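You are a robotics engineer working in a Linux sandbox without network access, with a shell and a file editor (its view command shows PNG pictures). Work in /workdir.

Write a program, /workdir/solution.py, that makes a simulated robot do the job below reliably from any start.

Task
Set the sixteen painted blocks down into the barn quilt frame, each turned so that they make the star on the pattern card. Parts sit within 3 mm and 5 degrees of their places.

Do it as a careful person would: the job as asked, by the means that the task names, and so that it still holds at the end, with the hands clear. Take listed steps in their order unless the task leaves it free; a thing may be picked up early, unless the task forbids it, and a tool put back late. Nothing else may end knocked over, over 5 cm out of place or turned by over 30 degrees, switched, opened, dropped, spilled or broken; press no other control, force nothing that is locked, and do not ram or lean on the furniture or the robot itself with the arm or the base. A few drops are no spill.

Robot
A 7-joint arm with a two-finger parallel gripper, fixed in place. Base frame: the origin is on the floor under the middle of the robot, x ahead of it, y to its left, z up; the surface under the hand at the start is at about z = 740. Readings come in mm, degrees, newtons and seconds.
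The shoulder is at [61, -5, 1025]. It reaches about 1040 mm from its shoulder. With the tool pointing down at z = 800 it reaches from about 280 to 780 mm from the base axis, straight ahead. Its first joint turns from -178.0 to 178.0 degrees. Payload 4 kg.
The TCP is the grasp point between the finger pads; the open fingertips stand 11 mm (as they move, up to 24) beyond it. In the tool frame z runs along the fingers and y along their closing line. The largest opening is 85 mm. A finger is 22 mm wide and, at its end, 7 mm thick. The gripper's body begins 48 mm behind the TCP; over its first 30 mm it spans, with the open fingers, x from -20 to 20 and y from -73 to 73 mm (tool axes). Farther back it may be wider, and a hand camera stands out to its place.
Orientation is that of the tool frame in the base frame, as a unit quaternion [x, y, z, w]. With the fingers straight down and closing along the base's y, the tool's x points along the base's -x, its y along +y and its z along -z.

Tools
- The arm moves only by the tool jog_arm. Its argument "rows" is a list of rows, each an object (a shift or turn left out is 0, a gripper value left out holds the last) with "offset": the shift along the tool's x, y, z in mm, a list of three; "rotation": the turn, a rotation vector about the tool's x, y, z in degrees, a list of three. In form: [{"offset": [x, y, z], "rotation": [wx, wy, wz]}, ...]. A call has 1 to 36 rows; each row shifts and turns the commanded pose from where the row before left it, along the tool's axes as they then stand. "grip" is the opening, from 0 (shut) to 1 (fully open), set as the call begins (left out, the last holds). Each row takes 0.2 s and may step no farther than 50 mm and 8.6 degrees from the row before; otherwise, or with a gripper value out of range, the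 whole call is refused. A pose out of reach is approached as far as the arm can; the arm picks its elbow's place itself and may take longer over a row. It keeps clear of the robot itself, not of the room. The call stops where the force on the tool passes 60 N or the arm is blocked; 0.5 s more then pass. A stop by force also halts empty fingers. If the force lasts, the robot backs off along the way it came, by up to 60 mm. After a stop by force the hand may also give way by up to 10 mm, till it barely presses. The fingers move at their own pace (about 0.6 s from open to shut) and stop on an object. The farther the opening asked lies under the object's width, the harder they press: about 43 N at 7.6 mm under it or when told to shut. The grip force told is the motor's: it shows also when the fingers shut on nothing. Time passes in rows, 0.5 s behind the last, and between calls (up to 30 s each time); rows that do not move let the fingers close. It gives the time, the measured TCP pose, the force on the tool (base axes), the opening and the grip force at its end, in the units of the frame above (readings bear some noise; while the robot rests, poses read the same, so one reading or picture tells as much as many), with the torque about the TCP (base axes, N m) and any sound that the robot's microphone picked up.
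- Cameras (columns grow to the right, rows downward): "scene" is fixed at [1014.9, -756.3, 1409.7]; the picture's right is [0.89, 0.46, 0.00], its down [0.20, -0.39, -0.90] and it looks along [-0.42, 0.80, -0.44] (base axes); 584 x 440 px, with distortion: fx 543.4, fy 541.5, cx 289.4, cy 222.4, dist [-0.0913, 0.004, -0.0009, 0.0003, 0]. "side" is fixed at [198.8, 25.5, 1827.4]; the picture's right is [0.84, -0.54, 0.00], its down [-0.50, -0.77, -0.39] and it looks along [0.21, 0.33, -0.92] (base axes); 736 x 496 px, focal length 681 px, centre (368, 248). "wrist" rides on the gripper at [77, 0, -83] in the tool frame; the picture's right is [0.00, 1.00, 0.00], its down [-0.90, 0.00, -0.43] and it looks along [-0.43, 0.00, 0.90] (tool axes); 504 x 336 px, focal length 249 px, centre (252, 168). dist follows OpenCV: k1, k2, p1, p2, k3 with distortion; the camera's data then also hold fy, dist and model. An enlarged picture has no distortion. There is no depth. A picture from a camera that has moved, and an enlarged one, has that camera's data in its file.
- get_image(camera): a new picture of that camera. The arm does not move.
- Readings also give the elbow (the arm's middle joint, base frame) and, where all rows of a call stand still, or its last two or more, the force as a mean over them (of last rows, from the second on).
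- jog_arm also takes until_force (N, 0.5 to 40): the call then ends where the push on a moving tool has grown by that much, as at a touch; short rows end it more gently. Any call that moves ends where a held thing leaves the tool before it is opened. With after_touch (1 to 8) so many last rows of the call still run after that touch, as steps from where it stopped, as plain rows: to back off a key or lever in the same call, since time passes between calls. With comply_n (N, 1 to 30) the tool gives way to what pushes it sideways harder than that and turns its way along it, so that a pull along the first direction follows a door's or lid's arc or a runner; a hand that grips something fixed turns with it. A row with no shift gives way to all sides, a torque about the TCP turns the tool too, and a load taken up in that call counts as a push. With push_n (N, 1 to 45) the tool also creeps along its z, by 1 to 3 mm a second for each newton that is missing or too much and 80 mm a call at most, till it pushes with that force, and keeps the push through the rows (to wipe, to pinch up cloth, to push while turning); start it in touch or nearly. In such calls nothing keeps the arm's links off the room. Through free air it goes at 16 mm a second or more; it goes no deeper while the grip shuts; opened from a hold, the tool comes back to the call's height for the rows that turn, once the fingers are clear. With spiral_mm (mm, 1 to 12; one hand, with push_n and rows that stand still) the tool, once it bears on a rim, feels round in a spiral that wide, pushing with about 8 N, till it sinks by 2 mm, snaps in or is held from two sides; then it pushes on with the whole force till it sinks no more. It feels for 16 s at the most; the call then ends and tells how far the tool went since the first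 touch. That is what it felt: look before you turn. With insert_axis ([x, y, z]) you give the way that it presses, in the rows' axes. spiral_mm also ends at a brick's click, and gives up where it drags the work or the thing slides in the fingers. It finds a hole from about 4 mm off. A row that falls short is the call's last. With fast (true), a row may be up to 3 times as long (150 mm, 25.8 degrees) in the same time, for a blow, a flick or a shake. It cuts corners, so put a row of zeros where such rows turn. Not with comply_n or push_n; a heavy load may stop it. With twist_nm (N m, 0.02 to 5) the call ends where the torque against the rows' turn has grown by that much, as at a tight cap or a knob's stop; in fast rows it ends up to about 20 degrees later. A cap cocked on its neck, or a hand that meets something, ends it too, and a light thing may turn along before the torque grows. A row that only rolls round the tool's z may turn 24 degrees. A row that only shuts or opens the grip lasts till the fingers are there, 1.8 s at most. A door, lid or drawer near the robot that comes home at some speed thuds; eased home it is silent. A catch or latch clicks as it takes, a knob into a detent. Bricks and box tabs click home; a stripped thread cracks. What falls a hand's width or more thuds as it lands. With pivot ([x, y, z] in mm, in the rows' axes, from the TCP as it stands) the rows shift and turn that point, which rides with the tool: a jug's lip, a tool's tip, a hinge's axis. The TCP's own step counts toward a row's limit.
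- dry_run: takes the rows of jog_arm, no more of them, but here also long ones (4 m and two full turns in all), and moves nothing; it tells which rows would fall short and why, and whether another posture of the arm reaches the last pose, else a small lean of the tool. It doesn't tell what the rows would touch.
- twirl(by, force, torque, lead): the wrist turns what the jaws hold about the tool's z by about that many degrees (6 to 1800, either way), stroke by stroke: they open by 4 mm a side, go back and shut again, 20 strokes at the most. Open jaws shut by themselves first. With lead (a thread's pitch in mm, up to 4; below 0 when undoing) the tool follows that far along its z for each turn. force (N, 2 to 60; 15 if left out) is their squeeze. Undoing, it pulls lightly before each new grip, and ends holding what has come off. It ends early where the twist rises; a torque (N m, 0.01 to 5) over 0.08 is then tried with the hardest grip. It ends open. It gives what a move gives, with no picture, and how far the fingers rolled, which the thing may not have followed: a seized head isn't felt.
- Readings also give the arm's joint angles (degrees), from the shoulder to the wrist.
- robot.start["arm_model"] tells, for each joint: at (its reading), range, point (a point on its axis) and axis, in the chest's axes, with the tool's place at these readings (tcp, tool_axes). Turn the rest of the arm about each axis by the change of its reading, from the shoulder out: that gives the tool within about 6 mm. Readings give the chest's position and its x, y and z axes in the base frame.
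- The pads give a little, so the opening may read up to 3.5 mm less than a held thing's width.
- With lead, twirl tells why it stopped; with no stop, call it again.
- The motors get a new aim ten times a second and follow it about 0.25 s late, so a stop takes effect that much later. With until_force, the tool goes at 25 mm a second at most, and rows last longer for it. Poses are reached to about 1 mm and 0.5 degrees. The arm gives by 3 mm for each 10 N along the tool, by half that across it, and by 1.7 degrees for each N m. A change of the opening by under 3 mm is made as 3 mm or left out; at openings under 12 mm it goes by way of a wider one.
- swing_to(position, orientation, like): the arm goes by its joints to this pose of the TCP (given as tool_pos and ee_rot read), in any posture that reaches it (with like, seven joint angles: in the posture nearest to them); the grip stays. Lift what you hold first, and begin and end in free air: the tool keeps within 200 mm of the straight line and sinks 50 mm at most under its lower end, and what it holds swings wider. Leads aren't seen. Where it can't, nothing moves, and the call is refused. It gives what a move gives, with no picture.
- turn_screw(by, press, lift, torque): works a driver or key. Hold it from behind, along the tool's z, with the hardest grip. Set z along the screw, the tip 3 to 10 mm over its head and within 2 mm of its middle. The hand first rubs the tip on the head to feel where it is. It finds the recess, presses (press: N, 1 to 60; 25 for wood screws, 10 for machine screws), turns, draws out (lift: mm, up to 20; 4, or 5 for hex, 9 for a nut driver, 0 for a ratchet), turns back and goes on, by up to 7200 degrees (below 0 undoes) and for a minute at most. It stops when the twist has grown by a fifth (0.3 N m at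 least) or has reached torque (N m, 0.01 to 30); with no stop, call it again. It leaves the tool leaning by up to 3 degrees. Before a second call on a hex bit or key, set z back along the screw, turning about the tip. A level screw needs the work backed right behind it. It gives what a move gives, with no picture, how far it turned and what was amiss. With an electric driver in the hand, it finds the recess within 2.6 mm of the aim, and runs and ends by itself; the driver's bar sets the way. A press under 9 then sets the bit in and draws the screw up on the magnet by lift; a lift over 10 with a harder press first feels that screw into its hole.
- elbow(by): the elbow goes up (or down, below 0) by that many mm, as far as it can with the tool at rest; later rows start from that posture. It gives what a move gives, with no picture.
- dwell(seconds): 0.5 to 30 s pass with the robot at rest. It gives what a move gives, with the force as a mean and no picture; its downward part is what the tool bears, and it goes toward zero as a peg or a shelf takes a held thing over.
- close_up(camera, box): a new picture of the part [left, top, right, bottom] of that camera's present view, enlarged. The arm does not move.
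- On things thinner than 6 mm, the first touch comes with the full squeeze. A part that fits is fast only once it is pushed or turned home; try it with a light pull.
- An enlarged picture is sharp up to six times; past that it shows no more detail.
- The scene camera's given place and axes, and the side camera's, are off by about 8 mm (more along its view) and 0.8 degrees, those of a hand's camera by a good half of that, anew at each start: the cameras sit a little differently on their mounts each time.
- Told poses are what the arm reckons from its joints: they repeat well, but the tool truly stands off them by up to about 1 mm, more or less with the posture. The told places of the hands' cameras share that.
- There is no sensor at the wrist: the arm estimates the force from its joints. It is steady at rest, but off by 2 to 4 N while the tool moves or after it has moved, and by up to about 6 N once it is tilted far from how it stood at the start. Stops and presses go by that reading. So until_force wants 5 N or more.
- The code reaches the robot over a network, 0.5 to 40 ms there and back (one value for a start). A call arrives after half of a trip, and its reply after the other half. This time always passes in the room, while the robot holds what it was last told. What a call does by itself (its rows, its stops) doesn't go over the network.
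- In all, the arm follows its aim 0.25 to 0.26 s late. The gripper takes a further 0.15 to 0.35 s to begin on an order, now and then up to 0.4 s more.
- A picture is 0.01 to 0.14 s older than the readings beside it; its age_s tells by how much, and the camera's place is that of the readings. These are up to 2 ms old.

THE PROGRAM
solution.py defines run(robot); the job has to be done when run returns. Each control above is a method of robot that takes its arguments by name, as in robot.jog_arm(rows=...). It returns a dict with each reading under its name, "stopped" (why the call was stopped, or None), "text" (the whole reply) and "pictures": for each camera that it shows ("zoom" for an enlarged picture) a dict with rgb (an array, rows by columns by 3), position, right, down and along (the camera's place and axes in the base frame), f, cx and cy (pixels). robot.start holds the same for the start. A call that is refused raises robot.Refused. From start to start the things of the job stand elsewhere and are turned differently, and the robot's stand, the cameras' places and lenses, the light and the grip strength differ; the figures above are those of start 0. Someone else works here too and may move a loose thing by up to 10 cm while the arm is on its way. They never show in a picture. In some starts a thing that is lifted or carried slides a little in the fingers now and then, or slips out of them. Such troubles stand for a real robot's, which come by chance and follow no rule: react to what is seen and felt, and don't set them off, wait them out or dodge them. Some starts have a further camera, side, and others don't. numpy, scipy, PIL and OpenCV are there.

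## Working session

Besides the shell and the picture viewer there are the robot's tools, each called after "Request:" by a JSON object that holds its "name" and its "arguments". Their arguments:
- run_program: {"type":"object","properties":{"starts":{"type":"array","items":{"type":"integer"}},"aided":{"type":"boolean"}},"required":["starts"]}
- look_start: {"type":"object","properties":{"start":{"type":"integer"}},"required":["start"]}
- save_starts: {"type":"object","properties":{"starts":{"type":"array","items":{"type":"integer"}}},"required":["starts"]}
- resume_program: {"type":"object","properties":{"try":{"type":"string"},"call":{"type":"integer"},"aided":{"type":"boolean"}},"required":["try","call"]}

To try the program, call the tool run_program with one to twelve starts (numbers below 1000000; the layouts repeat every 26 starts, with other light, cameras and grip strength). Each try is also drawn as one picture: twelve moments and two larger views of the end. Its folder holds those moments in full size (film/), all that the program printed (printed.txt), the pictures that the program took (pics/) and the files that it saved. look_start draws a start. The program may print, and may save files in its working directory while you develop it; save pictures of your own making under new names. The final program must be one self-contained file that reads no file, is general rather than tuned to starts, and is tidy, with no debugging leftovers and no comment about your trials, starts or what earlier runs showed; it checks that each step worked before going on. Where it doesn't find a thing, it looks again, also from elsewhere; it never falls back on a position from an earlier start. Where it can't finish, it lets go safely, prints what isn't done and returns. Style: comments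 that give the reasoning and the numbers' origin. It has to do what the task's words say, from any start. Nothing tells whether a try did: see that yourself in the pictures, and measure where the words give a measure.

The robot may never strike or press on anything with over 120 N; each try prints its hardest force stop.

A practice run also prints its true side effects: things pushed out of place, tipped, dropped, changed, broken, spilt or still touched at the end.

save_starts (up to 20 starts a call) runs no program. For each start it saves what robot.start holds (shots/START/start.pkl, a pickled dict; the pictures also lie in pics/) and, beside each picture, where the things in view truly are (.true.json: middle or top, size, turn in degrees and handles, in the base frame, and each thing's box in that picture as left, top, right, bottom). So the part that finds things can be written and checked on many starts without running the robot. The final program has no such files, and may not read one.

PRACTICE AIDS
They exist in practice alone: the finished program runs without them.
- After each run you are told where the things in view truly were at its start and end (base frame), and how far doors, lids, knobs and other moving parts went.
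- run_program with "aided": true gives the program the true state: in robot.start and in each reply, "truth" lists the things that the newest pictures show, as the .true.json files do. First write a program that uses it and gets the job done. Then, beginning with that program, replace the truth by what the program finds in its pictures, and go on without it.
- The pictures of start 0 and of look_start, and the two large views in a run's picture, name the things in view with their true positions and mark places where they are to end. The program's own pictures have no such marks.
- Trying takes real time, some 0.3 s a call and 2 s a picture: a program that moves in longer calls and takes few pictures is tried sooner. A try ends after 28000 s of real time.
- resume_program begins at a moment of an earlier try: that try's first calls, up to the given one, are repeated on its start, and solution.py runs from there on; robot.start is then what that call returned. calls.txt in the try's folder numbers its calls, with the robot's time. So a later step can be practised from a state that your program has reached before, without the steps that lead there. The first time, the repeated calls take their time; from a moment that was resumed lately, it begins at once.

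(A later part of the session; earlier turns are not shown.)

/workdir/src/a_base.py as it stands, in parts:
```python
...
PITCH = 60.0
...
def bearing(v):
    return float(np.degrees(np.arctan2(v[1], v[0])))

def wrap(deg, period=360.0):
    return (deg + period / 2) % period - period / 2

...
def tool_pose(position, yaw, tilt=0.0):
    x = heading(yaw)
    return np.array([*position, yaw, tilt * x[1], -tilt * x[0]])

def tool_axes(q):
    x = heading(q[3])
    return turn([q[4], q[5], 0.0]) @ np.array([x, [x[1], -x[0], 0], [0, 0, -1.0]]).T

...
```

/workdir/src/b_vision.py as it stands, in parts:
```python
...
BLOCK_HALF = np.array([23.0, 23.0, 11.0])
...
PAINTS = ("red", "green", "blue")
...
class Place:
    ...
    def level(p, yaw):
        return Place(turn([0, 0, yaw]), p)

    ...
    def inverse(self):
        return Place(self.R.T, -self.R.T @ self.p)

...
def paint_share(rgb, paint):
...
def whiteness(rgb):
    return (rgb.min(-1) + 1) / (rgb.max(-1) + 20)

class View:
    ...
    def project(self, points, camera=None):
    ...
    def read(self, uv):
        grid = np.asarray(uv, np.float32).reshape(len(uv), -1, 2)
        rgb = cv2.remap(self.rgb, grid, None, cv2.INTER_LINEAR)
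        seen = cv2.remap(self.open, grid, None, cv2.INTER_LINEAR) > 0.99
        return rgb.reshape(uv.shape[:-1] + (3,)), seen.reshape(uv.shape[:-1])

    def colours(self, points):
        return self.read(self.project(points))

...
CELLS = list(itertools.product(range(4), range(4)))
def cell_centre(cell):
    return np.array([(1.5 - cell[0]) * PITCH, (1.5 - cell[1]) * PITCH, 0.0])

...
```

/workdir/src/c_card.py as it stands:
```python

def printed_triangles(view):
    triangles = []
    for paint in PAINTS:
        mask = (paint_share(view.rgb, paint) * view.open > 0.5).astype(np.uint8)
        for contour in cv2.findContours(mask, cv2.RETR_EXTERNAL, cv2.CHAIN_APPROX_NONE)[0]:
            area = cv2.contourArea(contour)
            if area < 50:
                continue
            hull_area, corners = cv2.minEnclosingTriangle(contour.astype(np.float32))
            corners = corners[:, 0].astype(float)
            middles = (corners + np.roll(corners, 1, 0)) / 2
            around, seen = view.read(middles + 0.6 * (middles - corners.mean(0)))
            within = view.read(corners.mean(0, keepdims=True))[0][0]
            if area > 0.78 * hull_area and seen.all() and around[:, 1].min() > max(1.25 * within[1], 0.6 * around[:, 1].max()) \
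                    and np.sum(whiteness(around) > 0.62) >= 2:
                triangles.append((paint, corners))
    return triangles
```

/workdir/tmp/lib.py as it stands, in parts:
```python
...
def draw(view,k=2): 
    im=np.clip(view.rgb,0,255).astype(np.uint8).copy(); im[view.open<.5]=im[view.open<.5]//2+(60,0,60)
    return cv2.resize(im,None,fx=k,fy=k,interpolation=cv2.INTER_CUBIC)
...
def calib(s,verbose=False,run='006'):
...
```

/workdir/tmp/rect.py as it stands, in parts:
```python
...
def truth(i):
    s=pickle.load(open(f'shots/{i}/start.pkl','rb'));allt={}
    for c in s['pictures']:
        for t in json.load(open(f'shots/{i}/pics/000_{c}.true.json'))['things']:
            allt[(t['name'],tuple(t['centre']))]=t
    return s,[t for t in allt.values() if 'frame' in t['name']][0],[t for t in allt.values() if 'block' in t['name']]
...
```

View /workdir/tmp/rect.png

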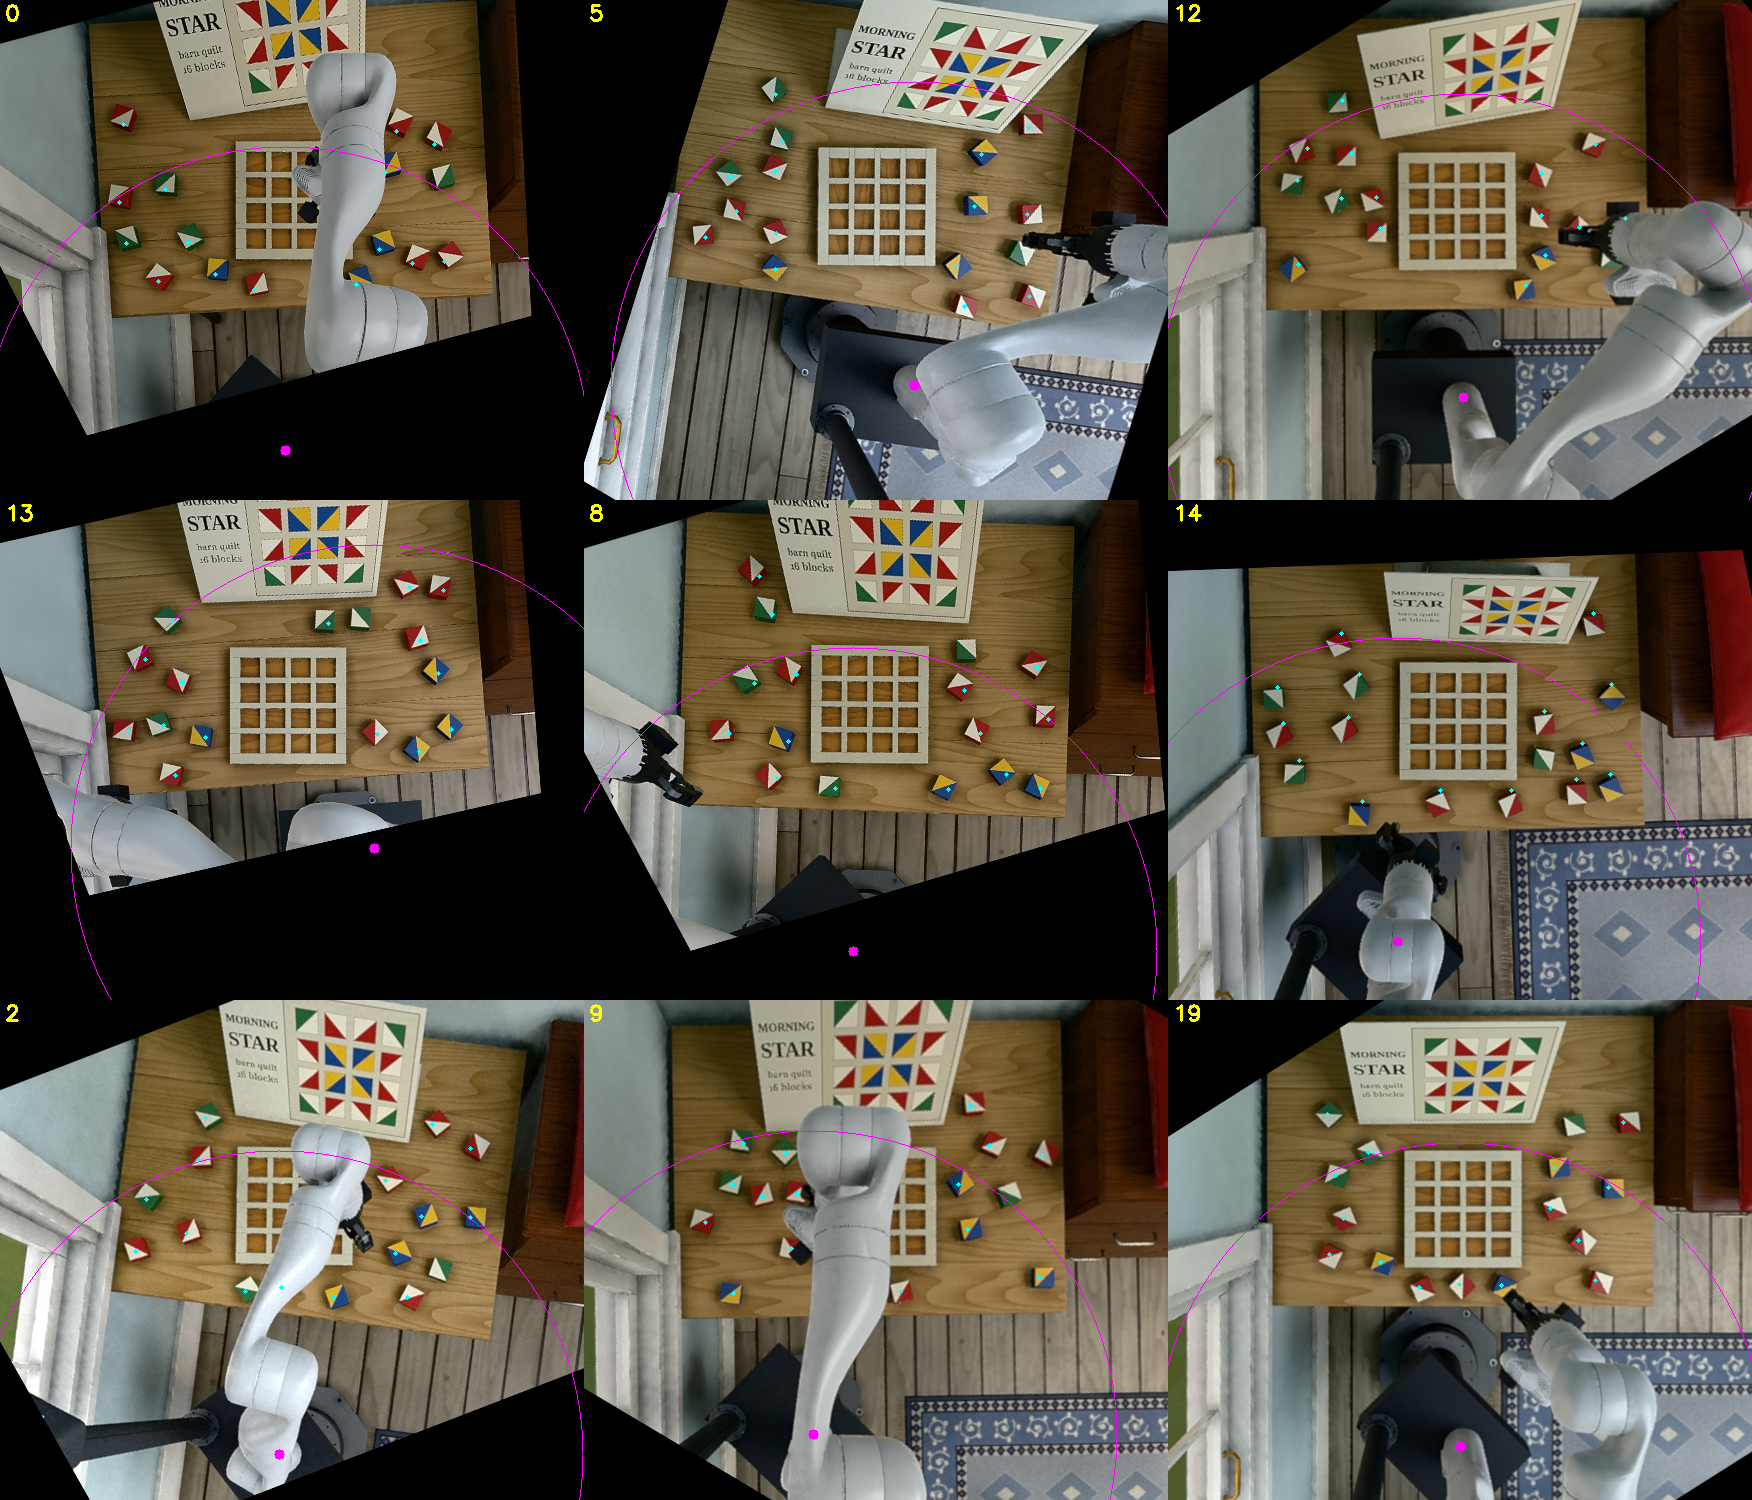

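View /workdir/start0/pics/000_scene.png

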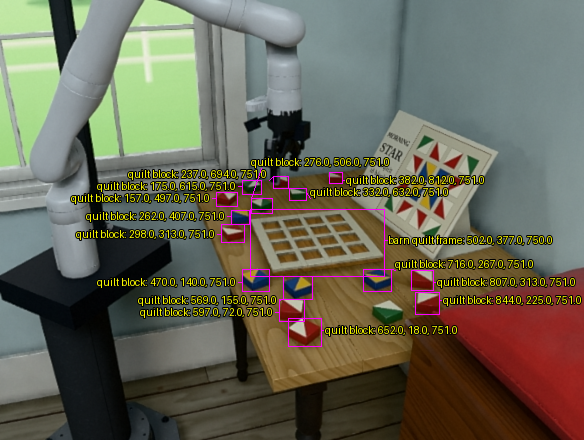

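```bash
cd /workdir && cat tmp/t3.py tmp/t4.py; ls runs runs/006_start5 runs/006_start5/pics; python -c "
import pickle
s=pickle.load(open('shots/0/start.pkl','rb'))
print(s.keys()); print(s['arm_model'])
print(s['text'])
"
```

```text
import sys; sys.path.insert(0,'tmp')
exec(open('tmp/lib.py').read())
ims=[]
for s in (5,13,8,16):
    V,M,F,g=calib(s); _,fr,bl=truth(s); C=np.array([b['centre'] for b in bl])
    for n in ('t0','t75','t-75'):
        v=V[n]; t=time.time(); sp=spot_blocks(v,F.p,600,762); t1=time.time()-t; im=draw(v,1); o=[]
        for paint,b in sp:
            b2,m=fit_block(v,b,paint,(6,6,.3,.1,.1,8),(3,2,1.5))
            sc=face_score(v,b2,paint)
            d=np.linalg.norm(C-b2.p,axis=1); k=d.argmin()
            o.append('%s %s n%d d%.1f a%.0f'%(paint[0],'--' if sc is None else '%.2f'%sc,0 if m is None else len(m[0]),d[k],wrap(b2.yaw-bl[k]['yaw']+(0),360)))
            cv2.polylines(im,[np.round(v.project(b2(LIGHT_HALF))*8).astype(np.int32)],True,(0,255,255) if sc and sc>.8 else (255,0,255),1,cv2.LINE_AA,3)
        print(s,n,round(t1,1),round(time.time()-t,1),' | '.join(o)); ims.append(im)
cv2.imwrite('tmp/a.png',np.vstack([np.hstack(ims[k:k+3]) for k in range(0,12,3)])[...,::-1])
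import sys; sys.path.insert(0,'tmp')
exec(open('tmp/lib.py').read()); exec(open('src/c_card.py').read())
ims=[]
for s in (5,13):
    V,M,F,g=calib(s)
    T={n:printed_triangles(V[n]) for n in ('t0','t75','t-75')}
    print({n:len(t) for n,t in T.items()})
    def rays(v,uv): d=np.c_[(uv-v.centre)/v.focal,np.ones(len(uv))]@v.camera.R.T; return d/np.linalg.norm(d,axis=1,keepdims=True)
    a,b=V['t0'],V['t-75']; P=[]
    for pa,ca in T['t0']:
        best=None
        for pb,cb in T['t-75']:
            if pa!=pb: continue
            da,db=rays(a,ca.mean(0)[None])[0],rays(b,cb.mean(0)[None])[0]
            t=np.linalg.lstsq(np.c_[da,-db],b.camera.p-a.camera.p,rcond=None)[0]; A,B=a.camera.p+t[0]*da,b.camera.p+t[1]*db
            if 760<A[2]<1050 and (best is None or np.linalg.norm(A-B)<best[0]): best=(np.linalg.norm(A-B),(A+B)/2)
        if best and best[0]<2: P.append(best[1])
    P=np.array(P)
    for it in range(4):
        c=P.mean(0); n=np.linalg.svd(P-c)[2][2]; n*=np.sign(n[2]); e=(P-c)@n; P=P[np.abs(e)<max(2,.8*np.abs(e).max())]
    print(len(P),'res',e.std(),'normal elev',np.degrees(np.arcsin(n[2])),'bearing',bearing(-n),c)
    rt=heading(bearing(-n)-90); up=np.cross(n,rt)
    u,w=np.meshgrid(np.arange(-330,230,.7),np.arange(200,-220,-.7)); X=c+u[...,None]*rt+w[...,None]*up
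    im=np.maximum.reduce([V[k].colours(X)[0]*V[k].colours(X)[1][...,None] for k in ('t0','t-75')]).clip(0,255).astype(np.uint8)
    for x in range(-300,201,50): cv2.line(im,(int((x+330)/.7),0),(int((x+330)/.7),10),(255,0,255),1); cv2.putText(im,str(x),(int((x+330)/.7),22),0,.4,(255,0,255))
    ims.append(im)
    v=V['t-75' if s==13 else 't0']; C=[]
    for p,cn in T['t-75' if s==13 else 't0']:
        d=rays(v,cn); X=v.camera.p+d*(((c-v.camera.p)@n)/(d@n))[:,None]; q=np.c_[(X-c)@rt,(X-c)@up]
        L=np.linalg.norm(q-np.roll(q,1,0),axis=1); k=L.argmax(); C.append((*(q[k]+q[k-1])/2,L[k]/2**.5))
    C=np.array(C); print(np.sort(C[:,0]).round(),np.sort(C[:,1]).round(),np.median(C[:,2]), 'table at v=',(740-c[2])/up[2])
cv2.imwrite('tmp/a.png',np.hstack(ims)[...,::-1])
runs:
004_start0
005_start0
006_start13
006_start16
006_start5
006_start8

runs/006_start5:
calls.txt
film
film.png
log.pkl
pics
printed.txt
solution.py

runs/006_start5/pics:
000_scene.json
000_scene.png
000_side.json
000_side.png
000_wrist.json
000_wrist.png
008_wrist.json
008_wrist.png
011_wrist.json
011_wrist.png
014_wrist.json
014_wrist.png
016_wrist.json
016_wrist.png
019_wrist.json
019_wrist.png
021_wrist.json
021_wrist.png
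024_wrist.json
024_wrist.png
025_zoom.json
025_zoom.png
dict_keys(['stopped', 'text', 't', 'tool_pos', 'ee_rot', 'ft_force', 'wrist_torque', 'gripper_width', 'grip_force', 'joint angles', 'elbow', 'chest position', 'chest axes', 'pictures', 'arm_model'])
{'at': [11.87, 31.31, -28.49, 80.49, 15.13, 71.99, 138.44], 'range': [[-175.0, 175.0], [-126.0, 126.0], [-175.0, 175.0], [2.0, 145.0], [-175.0, 175.0], [-117.0, 117.0], [-175.0, 175.0]], 'point': [[60.0, 0.0, -128.4], [61.1, -5.3, 0.0], [169.4, 11.0, 179.7], [272.7, 38.4, 361.1], [417.4, 174.8, 298.2], [492.7, 241.7, 265.4], [492.6, 241.8, 97.9]], 'axis': [[0.0, 0.0, 1.0], [-0.2057, 0.9786, 0.0], [-0.5086, -0.1069, -0.8543], [-0.5796, 0.7762, 0.2479], [-0.712, -0.6304, 0.3093], [-0.663, 0.7486, -0.0002], [-0.0001, 0.0002, 1.0]], 'slides': [False, False, False, False, False, False, False], 'tcp': [492.6, 241.7, -44.1], 'tool_axes': [[-1.0, 0.0005, -0.0001], [0.0005, 1.0, -0.0002], [0.0001, -0.0002, -1.0]]}
t: 0.0
tool_pos: [492.8, 241.7, 980.7]
ee_rot: [0.0, 1.0, 0.0, 0.0]
ft_force: [0.0, 0.0, 0.0]
wrist_torque: [0.0, 0.0, 0.0]
gripper_width: 85.2
grip_force: 0.1
joint angles: [11.9, 31.3, -28.5, 80.5, 15.1, 72.0, 138.4]
elbow: [272.9, 38.2, 1385.8]
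chest position: [0.0, 0.1, 1024.9]
chest axes: [[1.0, -0.0002, 0.0], [0.0002, 1.0, 0.0], [0.0, 0.0, 1.0]]
```

```bash
cd /workdir && cat > tmp/t5.py <<'E'
import sys; sys.path.insert(0,'tmp')
exec(open('tmp/lib.py').read())
S=np.array([60,0,1025.])
for i in range(26):
    s,fr,bl=truth(i); o=[]
    for b in bl:
        c=np.array(b['centre'],float); r=np.hypot(*(c-S)[:2]); az=bearing(c-S); d=abs(wrap(b['yaw']-az,90))
        res=[]
        for mis in (0,15,45):
            dd=max(0,d-mis); y=az+dd; tt=None
            for t in sorted(range(-40,76,1),key=abs):
                w=np.array([c[0],c[1],757+max(0,15-abs(t)/2)])-309*tool_axes(tool_pose(c,y,t))[:,2]
                if 255<np.linalg.norm(w-S)<728: tt=t;break
            res.append(tt)
        if res[0]is None or res[0]>25 or res[0]<0: o.append('r%d d%d %s'%(r,d,res))
    print(i,' | '.join(o))
E
python tmp/t5.py; ls runs/005_start0/film runs/005_start0/pics | head -50
```

```text
0 r873 d44 [50, 34, 29]
1 
2 r870 d26 [32, 29, 28] | r866 d1 [27, 27, 27]
3 
4 
5 r224 d16 [-5, -5, -5]
6 
7 
8 r928 d33 [64, 45, 41]
9 r865 d11 [28, 27, 27] | r873 d31 [36, 30, 29]
10 
11 r833 d38 [28, 23, 21]
12 
13 
14 r917 d41 [None, 47, 38]
15 
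16 
17 
18 r827 d42 [28, 22, 19]
19 r870 d32 [35, 30, 28] | r857 d20 [27, 25, 25]
20 
21 
22 
23 
24 
25 
runs/005_start0/film:
00_0s.png
01_5s.png
02_10s.png
03_16s.png
04_21s.png
05_26s.png
06_26s.png
07_31s.png
08_38s.png
09_43s.png
10_49s.png
11_50s.png

runs/005_start0/pics:
000_scene.json
000_scene.png
000_side.json
000_side.png
000_wrist.json
000_wrist.png
004_zoom.json
004_zoom.png
006_zoom.json
006_zoom.png
009_zoom.json
009_zoom.png
039_wrist.json
039_wrist.png
041_wrist.json
041_wrist.png
044_wrist.json
044_wrist.png
046_wrist.json
046_wrist.png
047_zoom.json
047_zoom.png
049_wrist.json
049_wrist.png
052_wrist.json
052_wrist.png
054_wrist.json
054_wrist.png
056_wrist.json
056_wrist.png
060_wrist.json
060_wrist.png
062_wrist.json
062_wrist.png
```

```bash
cd /workdir && python -c "
import cv2,numpy as np
I=[cv2.imread(f'runs/005_start0/pics/{n}_zoom.png') for n in ('004','006','009')]
print([i.shape for i in I])
cv2.imwrite('tmp/a.png',np.hstack(I))
"; cat runs/005_start0/calls.txt | head -12 | cut -c1-200
```

```text
[(443, 584, 3), (443, 584, 3), (443, 584, 3)]
1 3.0 s jog_arm
2 5.1 s jog_arm
3 5.1 s close_up
4 8.0 s jog_arm
5 8.1 s close_up
6 10.4 s jog_arm
7 10.4 s close_up
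8 13.5 s jog_arm
9 14.2 s jog_arm
10 15.0 s jog_arm
11 15.7 s jog_arm
12 16.4 s jog_arm
```

View /workdir/tmp/a.png

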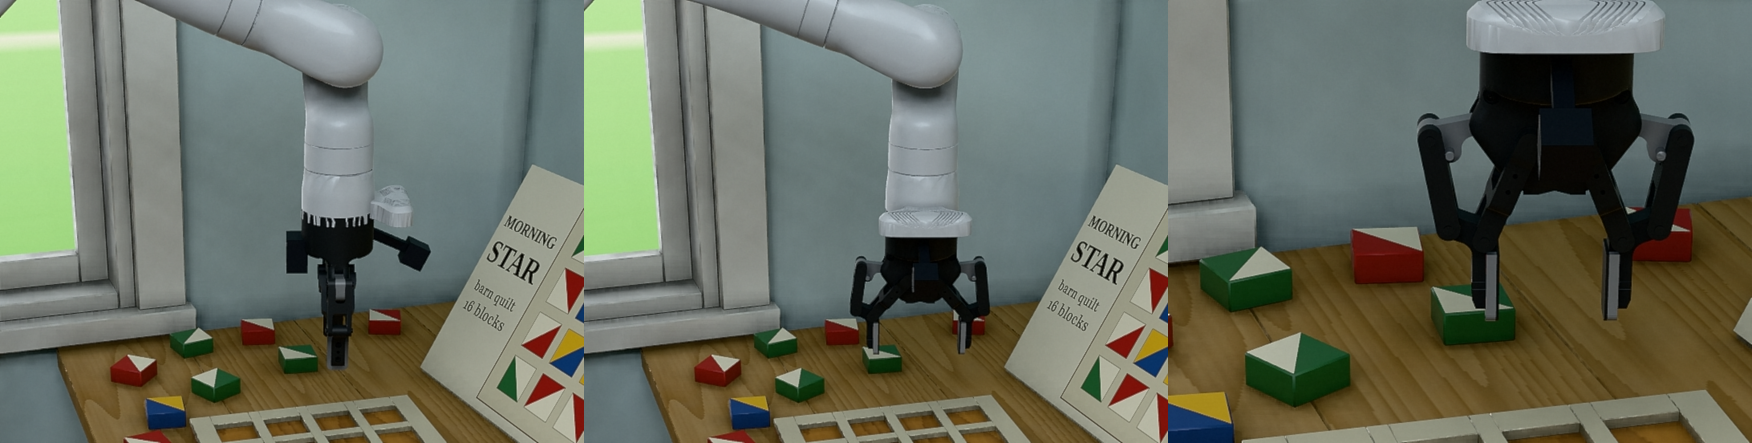

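```bash
cd /workdir && python -c "
import cv2,numpy as np,json
a=cv2.imread('runs/005_start0/pics/009_zoom.png')[170:340,270:500]
a=cv2.resize(a,None,fx=4.5,fy=4.5,interpolation=cv2.INTER_CUBIC)
b=cv2.imread('runs/005_start0/pics/052_wrist.png')[130:336,130:380]
b=cv2.resize(b,None,fx=a.shape[0]/206,fy=a.shape[0]/206,interpolation=cv2.INTER_CUBIC)
o=np.hstack([a,b[:a.shape[0]]]); o=(255*(o/255.)**.6).astype(np.uint8)
cv2.imwrite('tmp/a.png',o)
print(json.load(open('runs/005_start0/pics/009_zoom.json')))
"; grep -n "close_up\|grip" runs/005_start0/solution.py | head -20 | cut -c1-220
```

```text
{'position': [1014.9, -756.3, 1409.7], 'right': [0.8861, 0.4636, 0.0], 'down': [0.204, -0.39, -0.8979], 'along': [-0.4162, 0.7956, -0.4401], 'f': 2657.0, 'cx': 264.4, 'cy': 454.4, 'age_s': 0.036}
22:        print('t',r['t'],'to',p,'err',pm-p,Rot.from_matrix(Rm@R.T).as_rotvec(degrees=True),'F',r['ft_force'],'w',r['gripper_width'],r['grip_force'],r['stopped'],np.round(r['joint angles']))
24:        q=robot.get_image(camera=cam) if box is None else robot.close_up(camera=cam,box=box)
31:    go(down(-62),[*c,900],grip=0.62,extra=4); pic('front2','scene',[250,130,340,220])
42:    go(R,[*b,870],grip=0.8); pic('h1'); go(R,[*b,830]); pic('h2')
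44:    go(R,[*b,772],grip=0.4,extra=5); pic('h4'); pic('g','scene',[220,220,300,300])
49:    cmd=(R,cmd[1]); go(R,cmd[1]); go(R,cmd[1],grip=0.62,extra=4); pic('h9')
```

View /workdir/tmp/a.png

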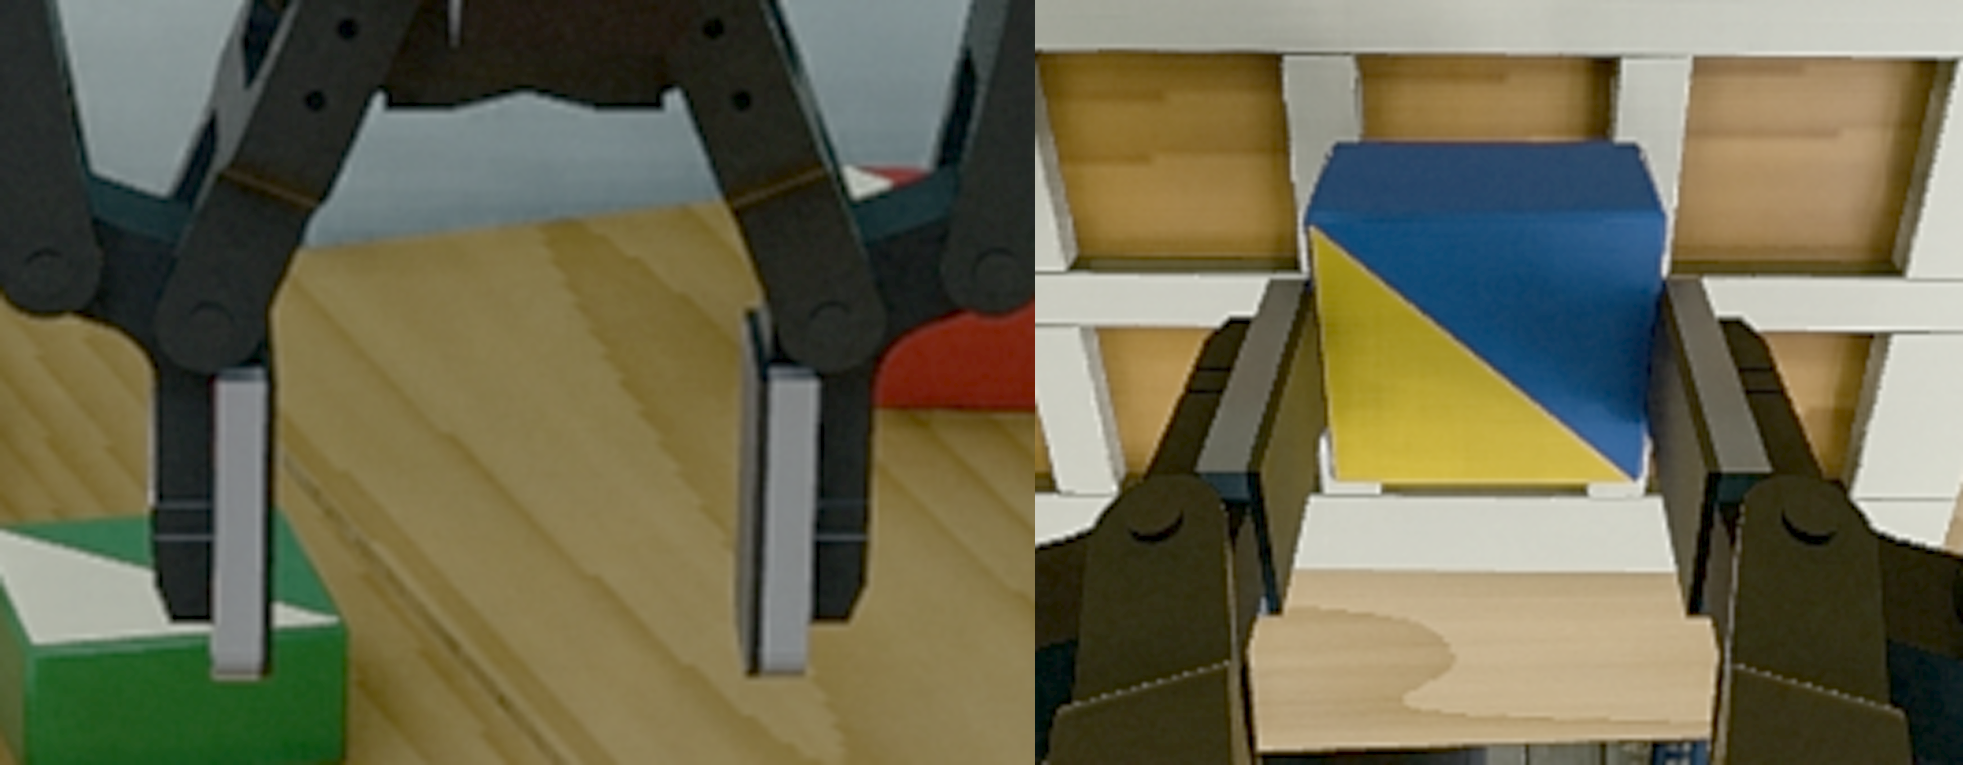

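```bash
cd /workdir && cat > src/c_card.py <<'E'

# ---- card

def printed_triangles(view):
    triangles = []
    for paint in PAINTS:
        mask = (paint_share(view.rgb, paint) * view.open > 0.5).astype(np.uint8)
        for contour in cv2.findContours(mask, cv2.RETR_EXTERNAL, cv2.CHAIN_APPROX_NONE)[0]:
            area = cv2.contourArea(contour)
            if area < 50:
                continue
            hull_area, corners = cv2.minEnclosingTriangle(contour.astype(np.float32))
            corners = corners[:, 0].astype(float)
            middles = (corners + np.roll(corners, 1, 0)) / 2
            around, seen = view.read(middles + 0.6 * (middles - corners.mean(0)))
            within = view.read(corners.mean(0, keepdims=True))[0][0]
            paler = around[:, 1].min() > max(1.25 * within[1], 0.6 * around[:, 1].max())
            if area > 0.78 * hull_area and seen.all() and paler and np.sum(whiteness(around) > 0.62) >= 2:
                triangles.append((paint, corners))
    return triangles

def read_card(view):
    triangles = printed_triangles(view)
    if not 16 <= len(triangles) <= 22:
        return None
    corners = np.array([c for _, c in triangles], np.float32)
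    middles = corners.mean(1)
    centres = np.array([cell_centre(cell)[:2] for cell in CELLS])
    square = np.float32([(1, 1), (1, -1), (-1, -1), (-1, 1)]) * 1.55 * PITCH
    lens = np.array([[view.focal[0], 0, view.centre[0]], [0, view.focal[1], view.centre[1]], [0, 0, 1]])
    for four in itertools.combinations(middles, 4):
        quad = np.float32(sorted(four, key=lambda p: bearing(p - np.mean(four, 0))))
        flat = cv2.perspectiveTransform(corners, cv2.getPerspectiveTransform(quad, np.float32(square)))
        apart = np.abs(flat.mean(1) - centres[:, None]).max(-1)
        if not apart.min(1).max() < 0.3 * PITCH:
            continue
        own = apart.argmin(1)
        signs = np.sign(flat[own] - centres[:, None])
        dark = signs.sum(1)
        if np.any(np.abs(dark) != 1):
            continue
        printed = np.c_[centres + dark * BLOCK_HALF[0] / 3, np.zeros(16)]
        _, rotvec, shift = cv2.solvePnP(printed, middles[own].astype(float), lens, None)
        lying = view.camera * Place(cv2.Rodrigues(rotvec)[0], shift[:, 0])
        if np.abs(view.project(lying(printed)) - middles[own]).max() > 2.5:
            continue
        upright = max((Place.level((0, 0, 0), 90 * k) for k in range(4)), key=lambda q: (lying * q).R[2, 0])
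        pattern = [(triangles[k][0], upright.inverse() * Place.level((*centre, 0), bearing(-corner) - 45))
                   for k, centre, corner in zip(own, centres, dark)]
        return lying * upright, pattern
    return None
E
cat > tmp/t4.py <<'E'
import sys; sys.path.insert(0,'tmp')
exec(open('tmp/lib.py').read()); exec(open('src/c_card.py').read())
ims=[]
for s in (5,13,8,16):
    V,M,F,g=calib(s)
    for n in ('t0','t75','t-75'):
        t=time.time(); r=read_card(V[n])
        if r is None: print(s,n,len(printed_triangles(V[n]))); continue
        C,pat=r; print(s,n,C.p,round(C.yaw,1),round(C.tilt,1),C.R[2,1].round(3),'table at',((740-C.p[2])/C.R[2,0]).round(1),round(time.time()-t,2))
        print(' '.join('%s%d'%(p[0],round(b.yaw)%360) for p,b in sorted(pat,key=lambda q:(-round(q[1].p[0]),-round(q[1].p[1])))))
        u,w=np.meshgrid(np.arange(350,-250,-.8),np.arange(200,-200,-.8)); im=V[n].colours(C(np.stack([w,u,0*u],-1)))[0].clip(0,255).astype(np.uint8)
        for x in range(-200,350,50): cv2.line(im,(int((350-x)/.8),0),(int((350-x)/.8),500),(255,0,255),1) if x in(-150,300) else 0
        for x in (-150,150): cv2.line(im,(0,int((200-x)/.8)),(750,int((200-x)/.8)),(255,0,255),1)
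        ims.append(im)
cv2.imwrite('tmp/a.png',np.hstack(ims[:3])[...,::-1])
E
python tmp/t4.py
```

```text
5 t0 15
5 t75 0
5 t-75 15
13 t0 13
13 t75 0
13 t-75 15
8 t0 12
8 t75 4
8 t-75 10
16 t0 12
16 t75 6
16 t-75 9Traceback (most recent call last):
  File "/workdir/tmp/t4.py", line 15, in <module>
    cv2.imwrite('tmp/a.png',np.hstack(ims[:3])[...,::-1])
                            ~~~~~~~~~^^^^^^^^^
    return _nx.concatenate(arrs, 1, dtype=dtype, casting=casting)
           ~~~~~~~~~~~~~~~^^^^^^^^^^^^^^^^^^^^^^^^^^^^^^^^^^^^^^^
ValueError: need at least one array to concatenate
```

View /workdir/tmp/a.png

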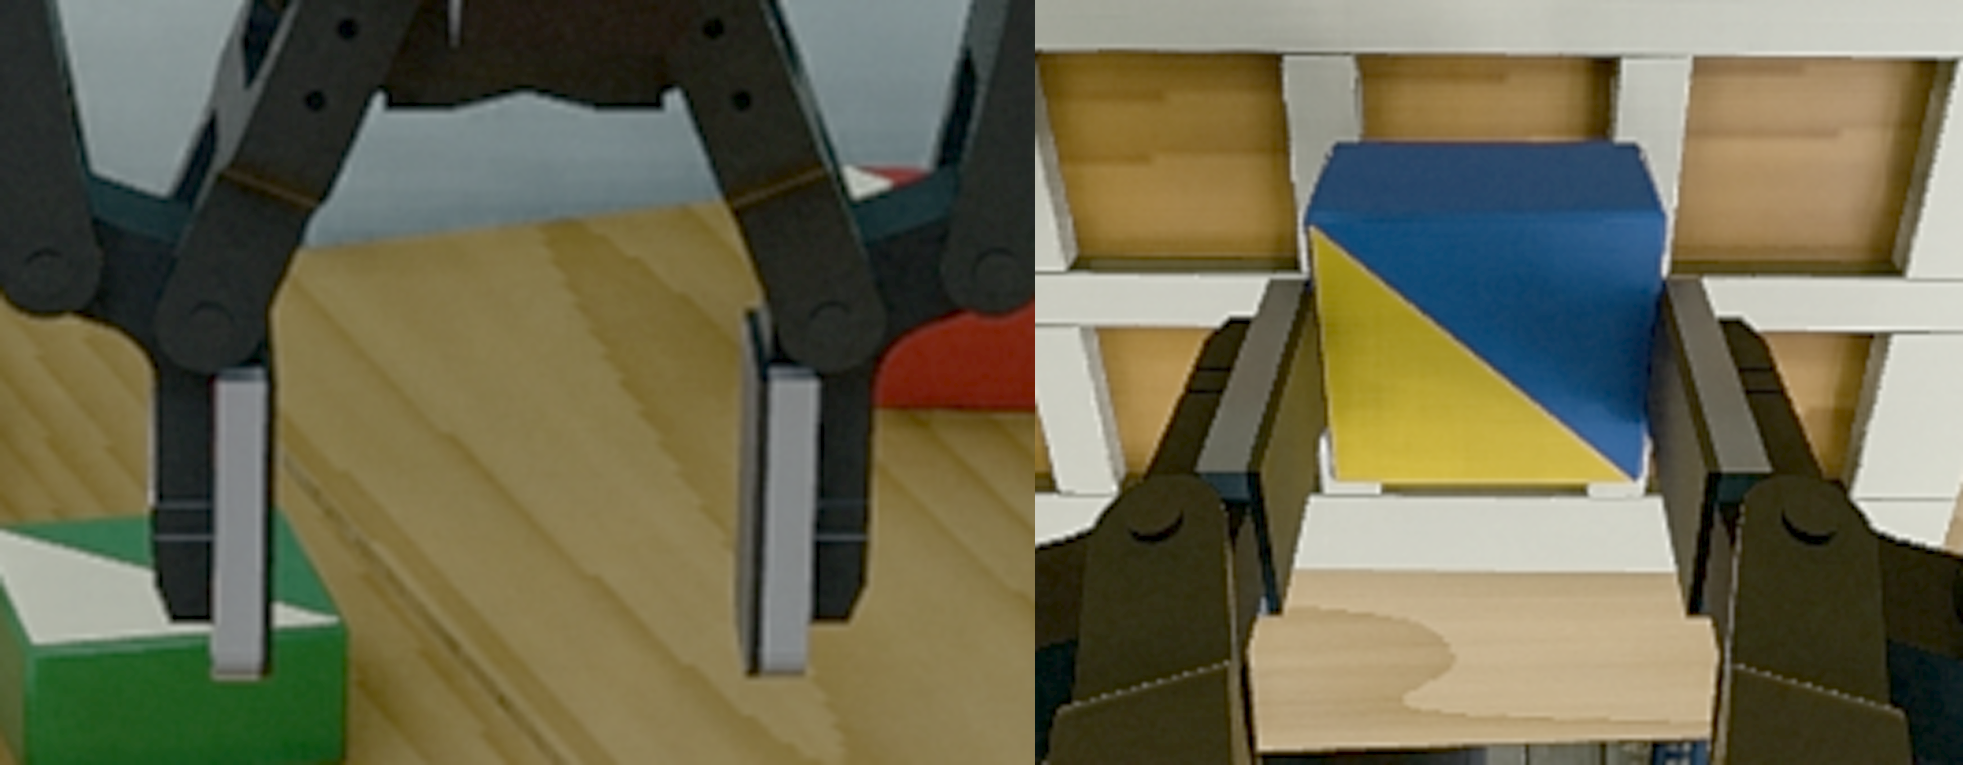

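```bash
cd /workdir && cat > tmp/t6.py <<'E'
import sys; sys.path.insert(0,'tmp')
exec(open('tmp/lib.py').read()); exec(open('src/c_card.py').read())
ims=[]
for s,n in ((5,'t0'),(5,'t-75'),(13,'t-75'),(16,'t0')):
    V,M,F,g=calib(s); v=V[n]; im=draw(v,2)
    for p,c in printed_triangles(v): cv2.polylines(im,[np.round((c*2+.5)*8).astype(np.int32)],True,(0,255,255),1,cv2.LINE_AA,3)
    ims.append(im[:480])
cv2.imwrite('tmp/a.png',np.vstack([np.hstack(ims[:2]),np.hstack(ims[2:])])[...,::-1])
E
python tmp/t6.py
```

```text
(no output)
```

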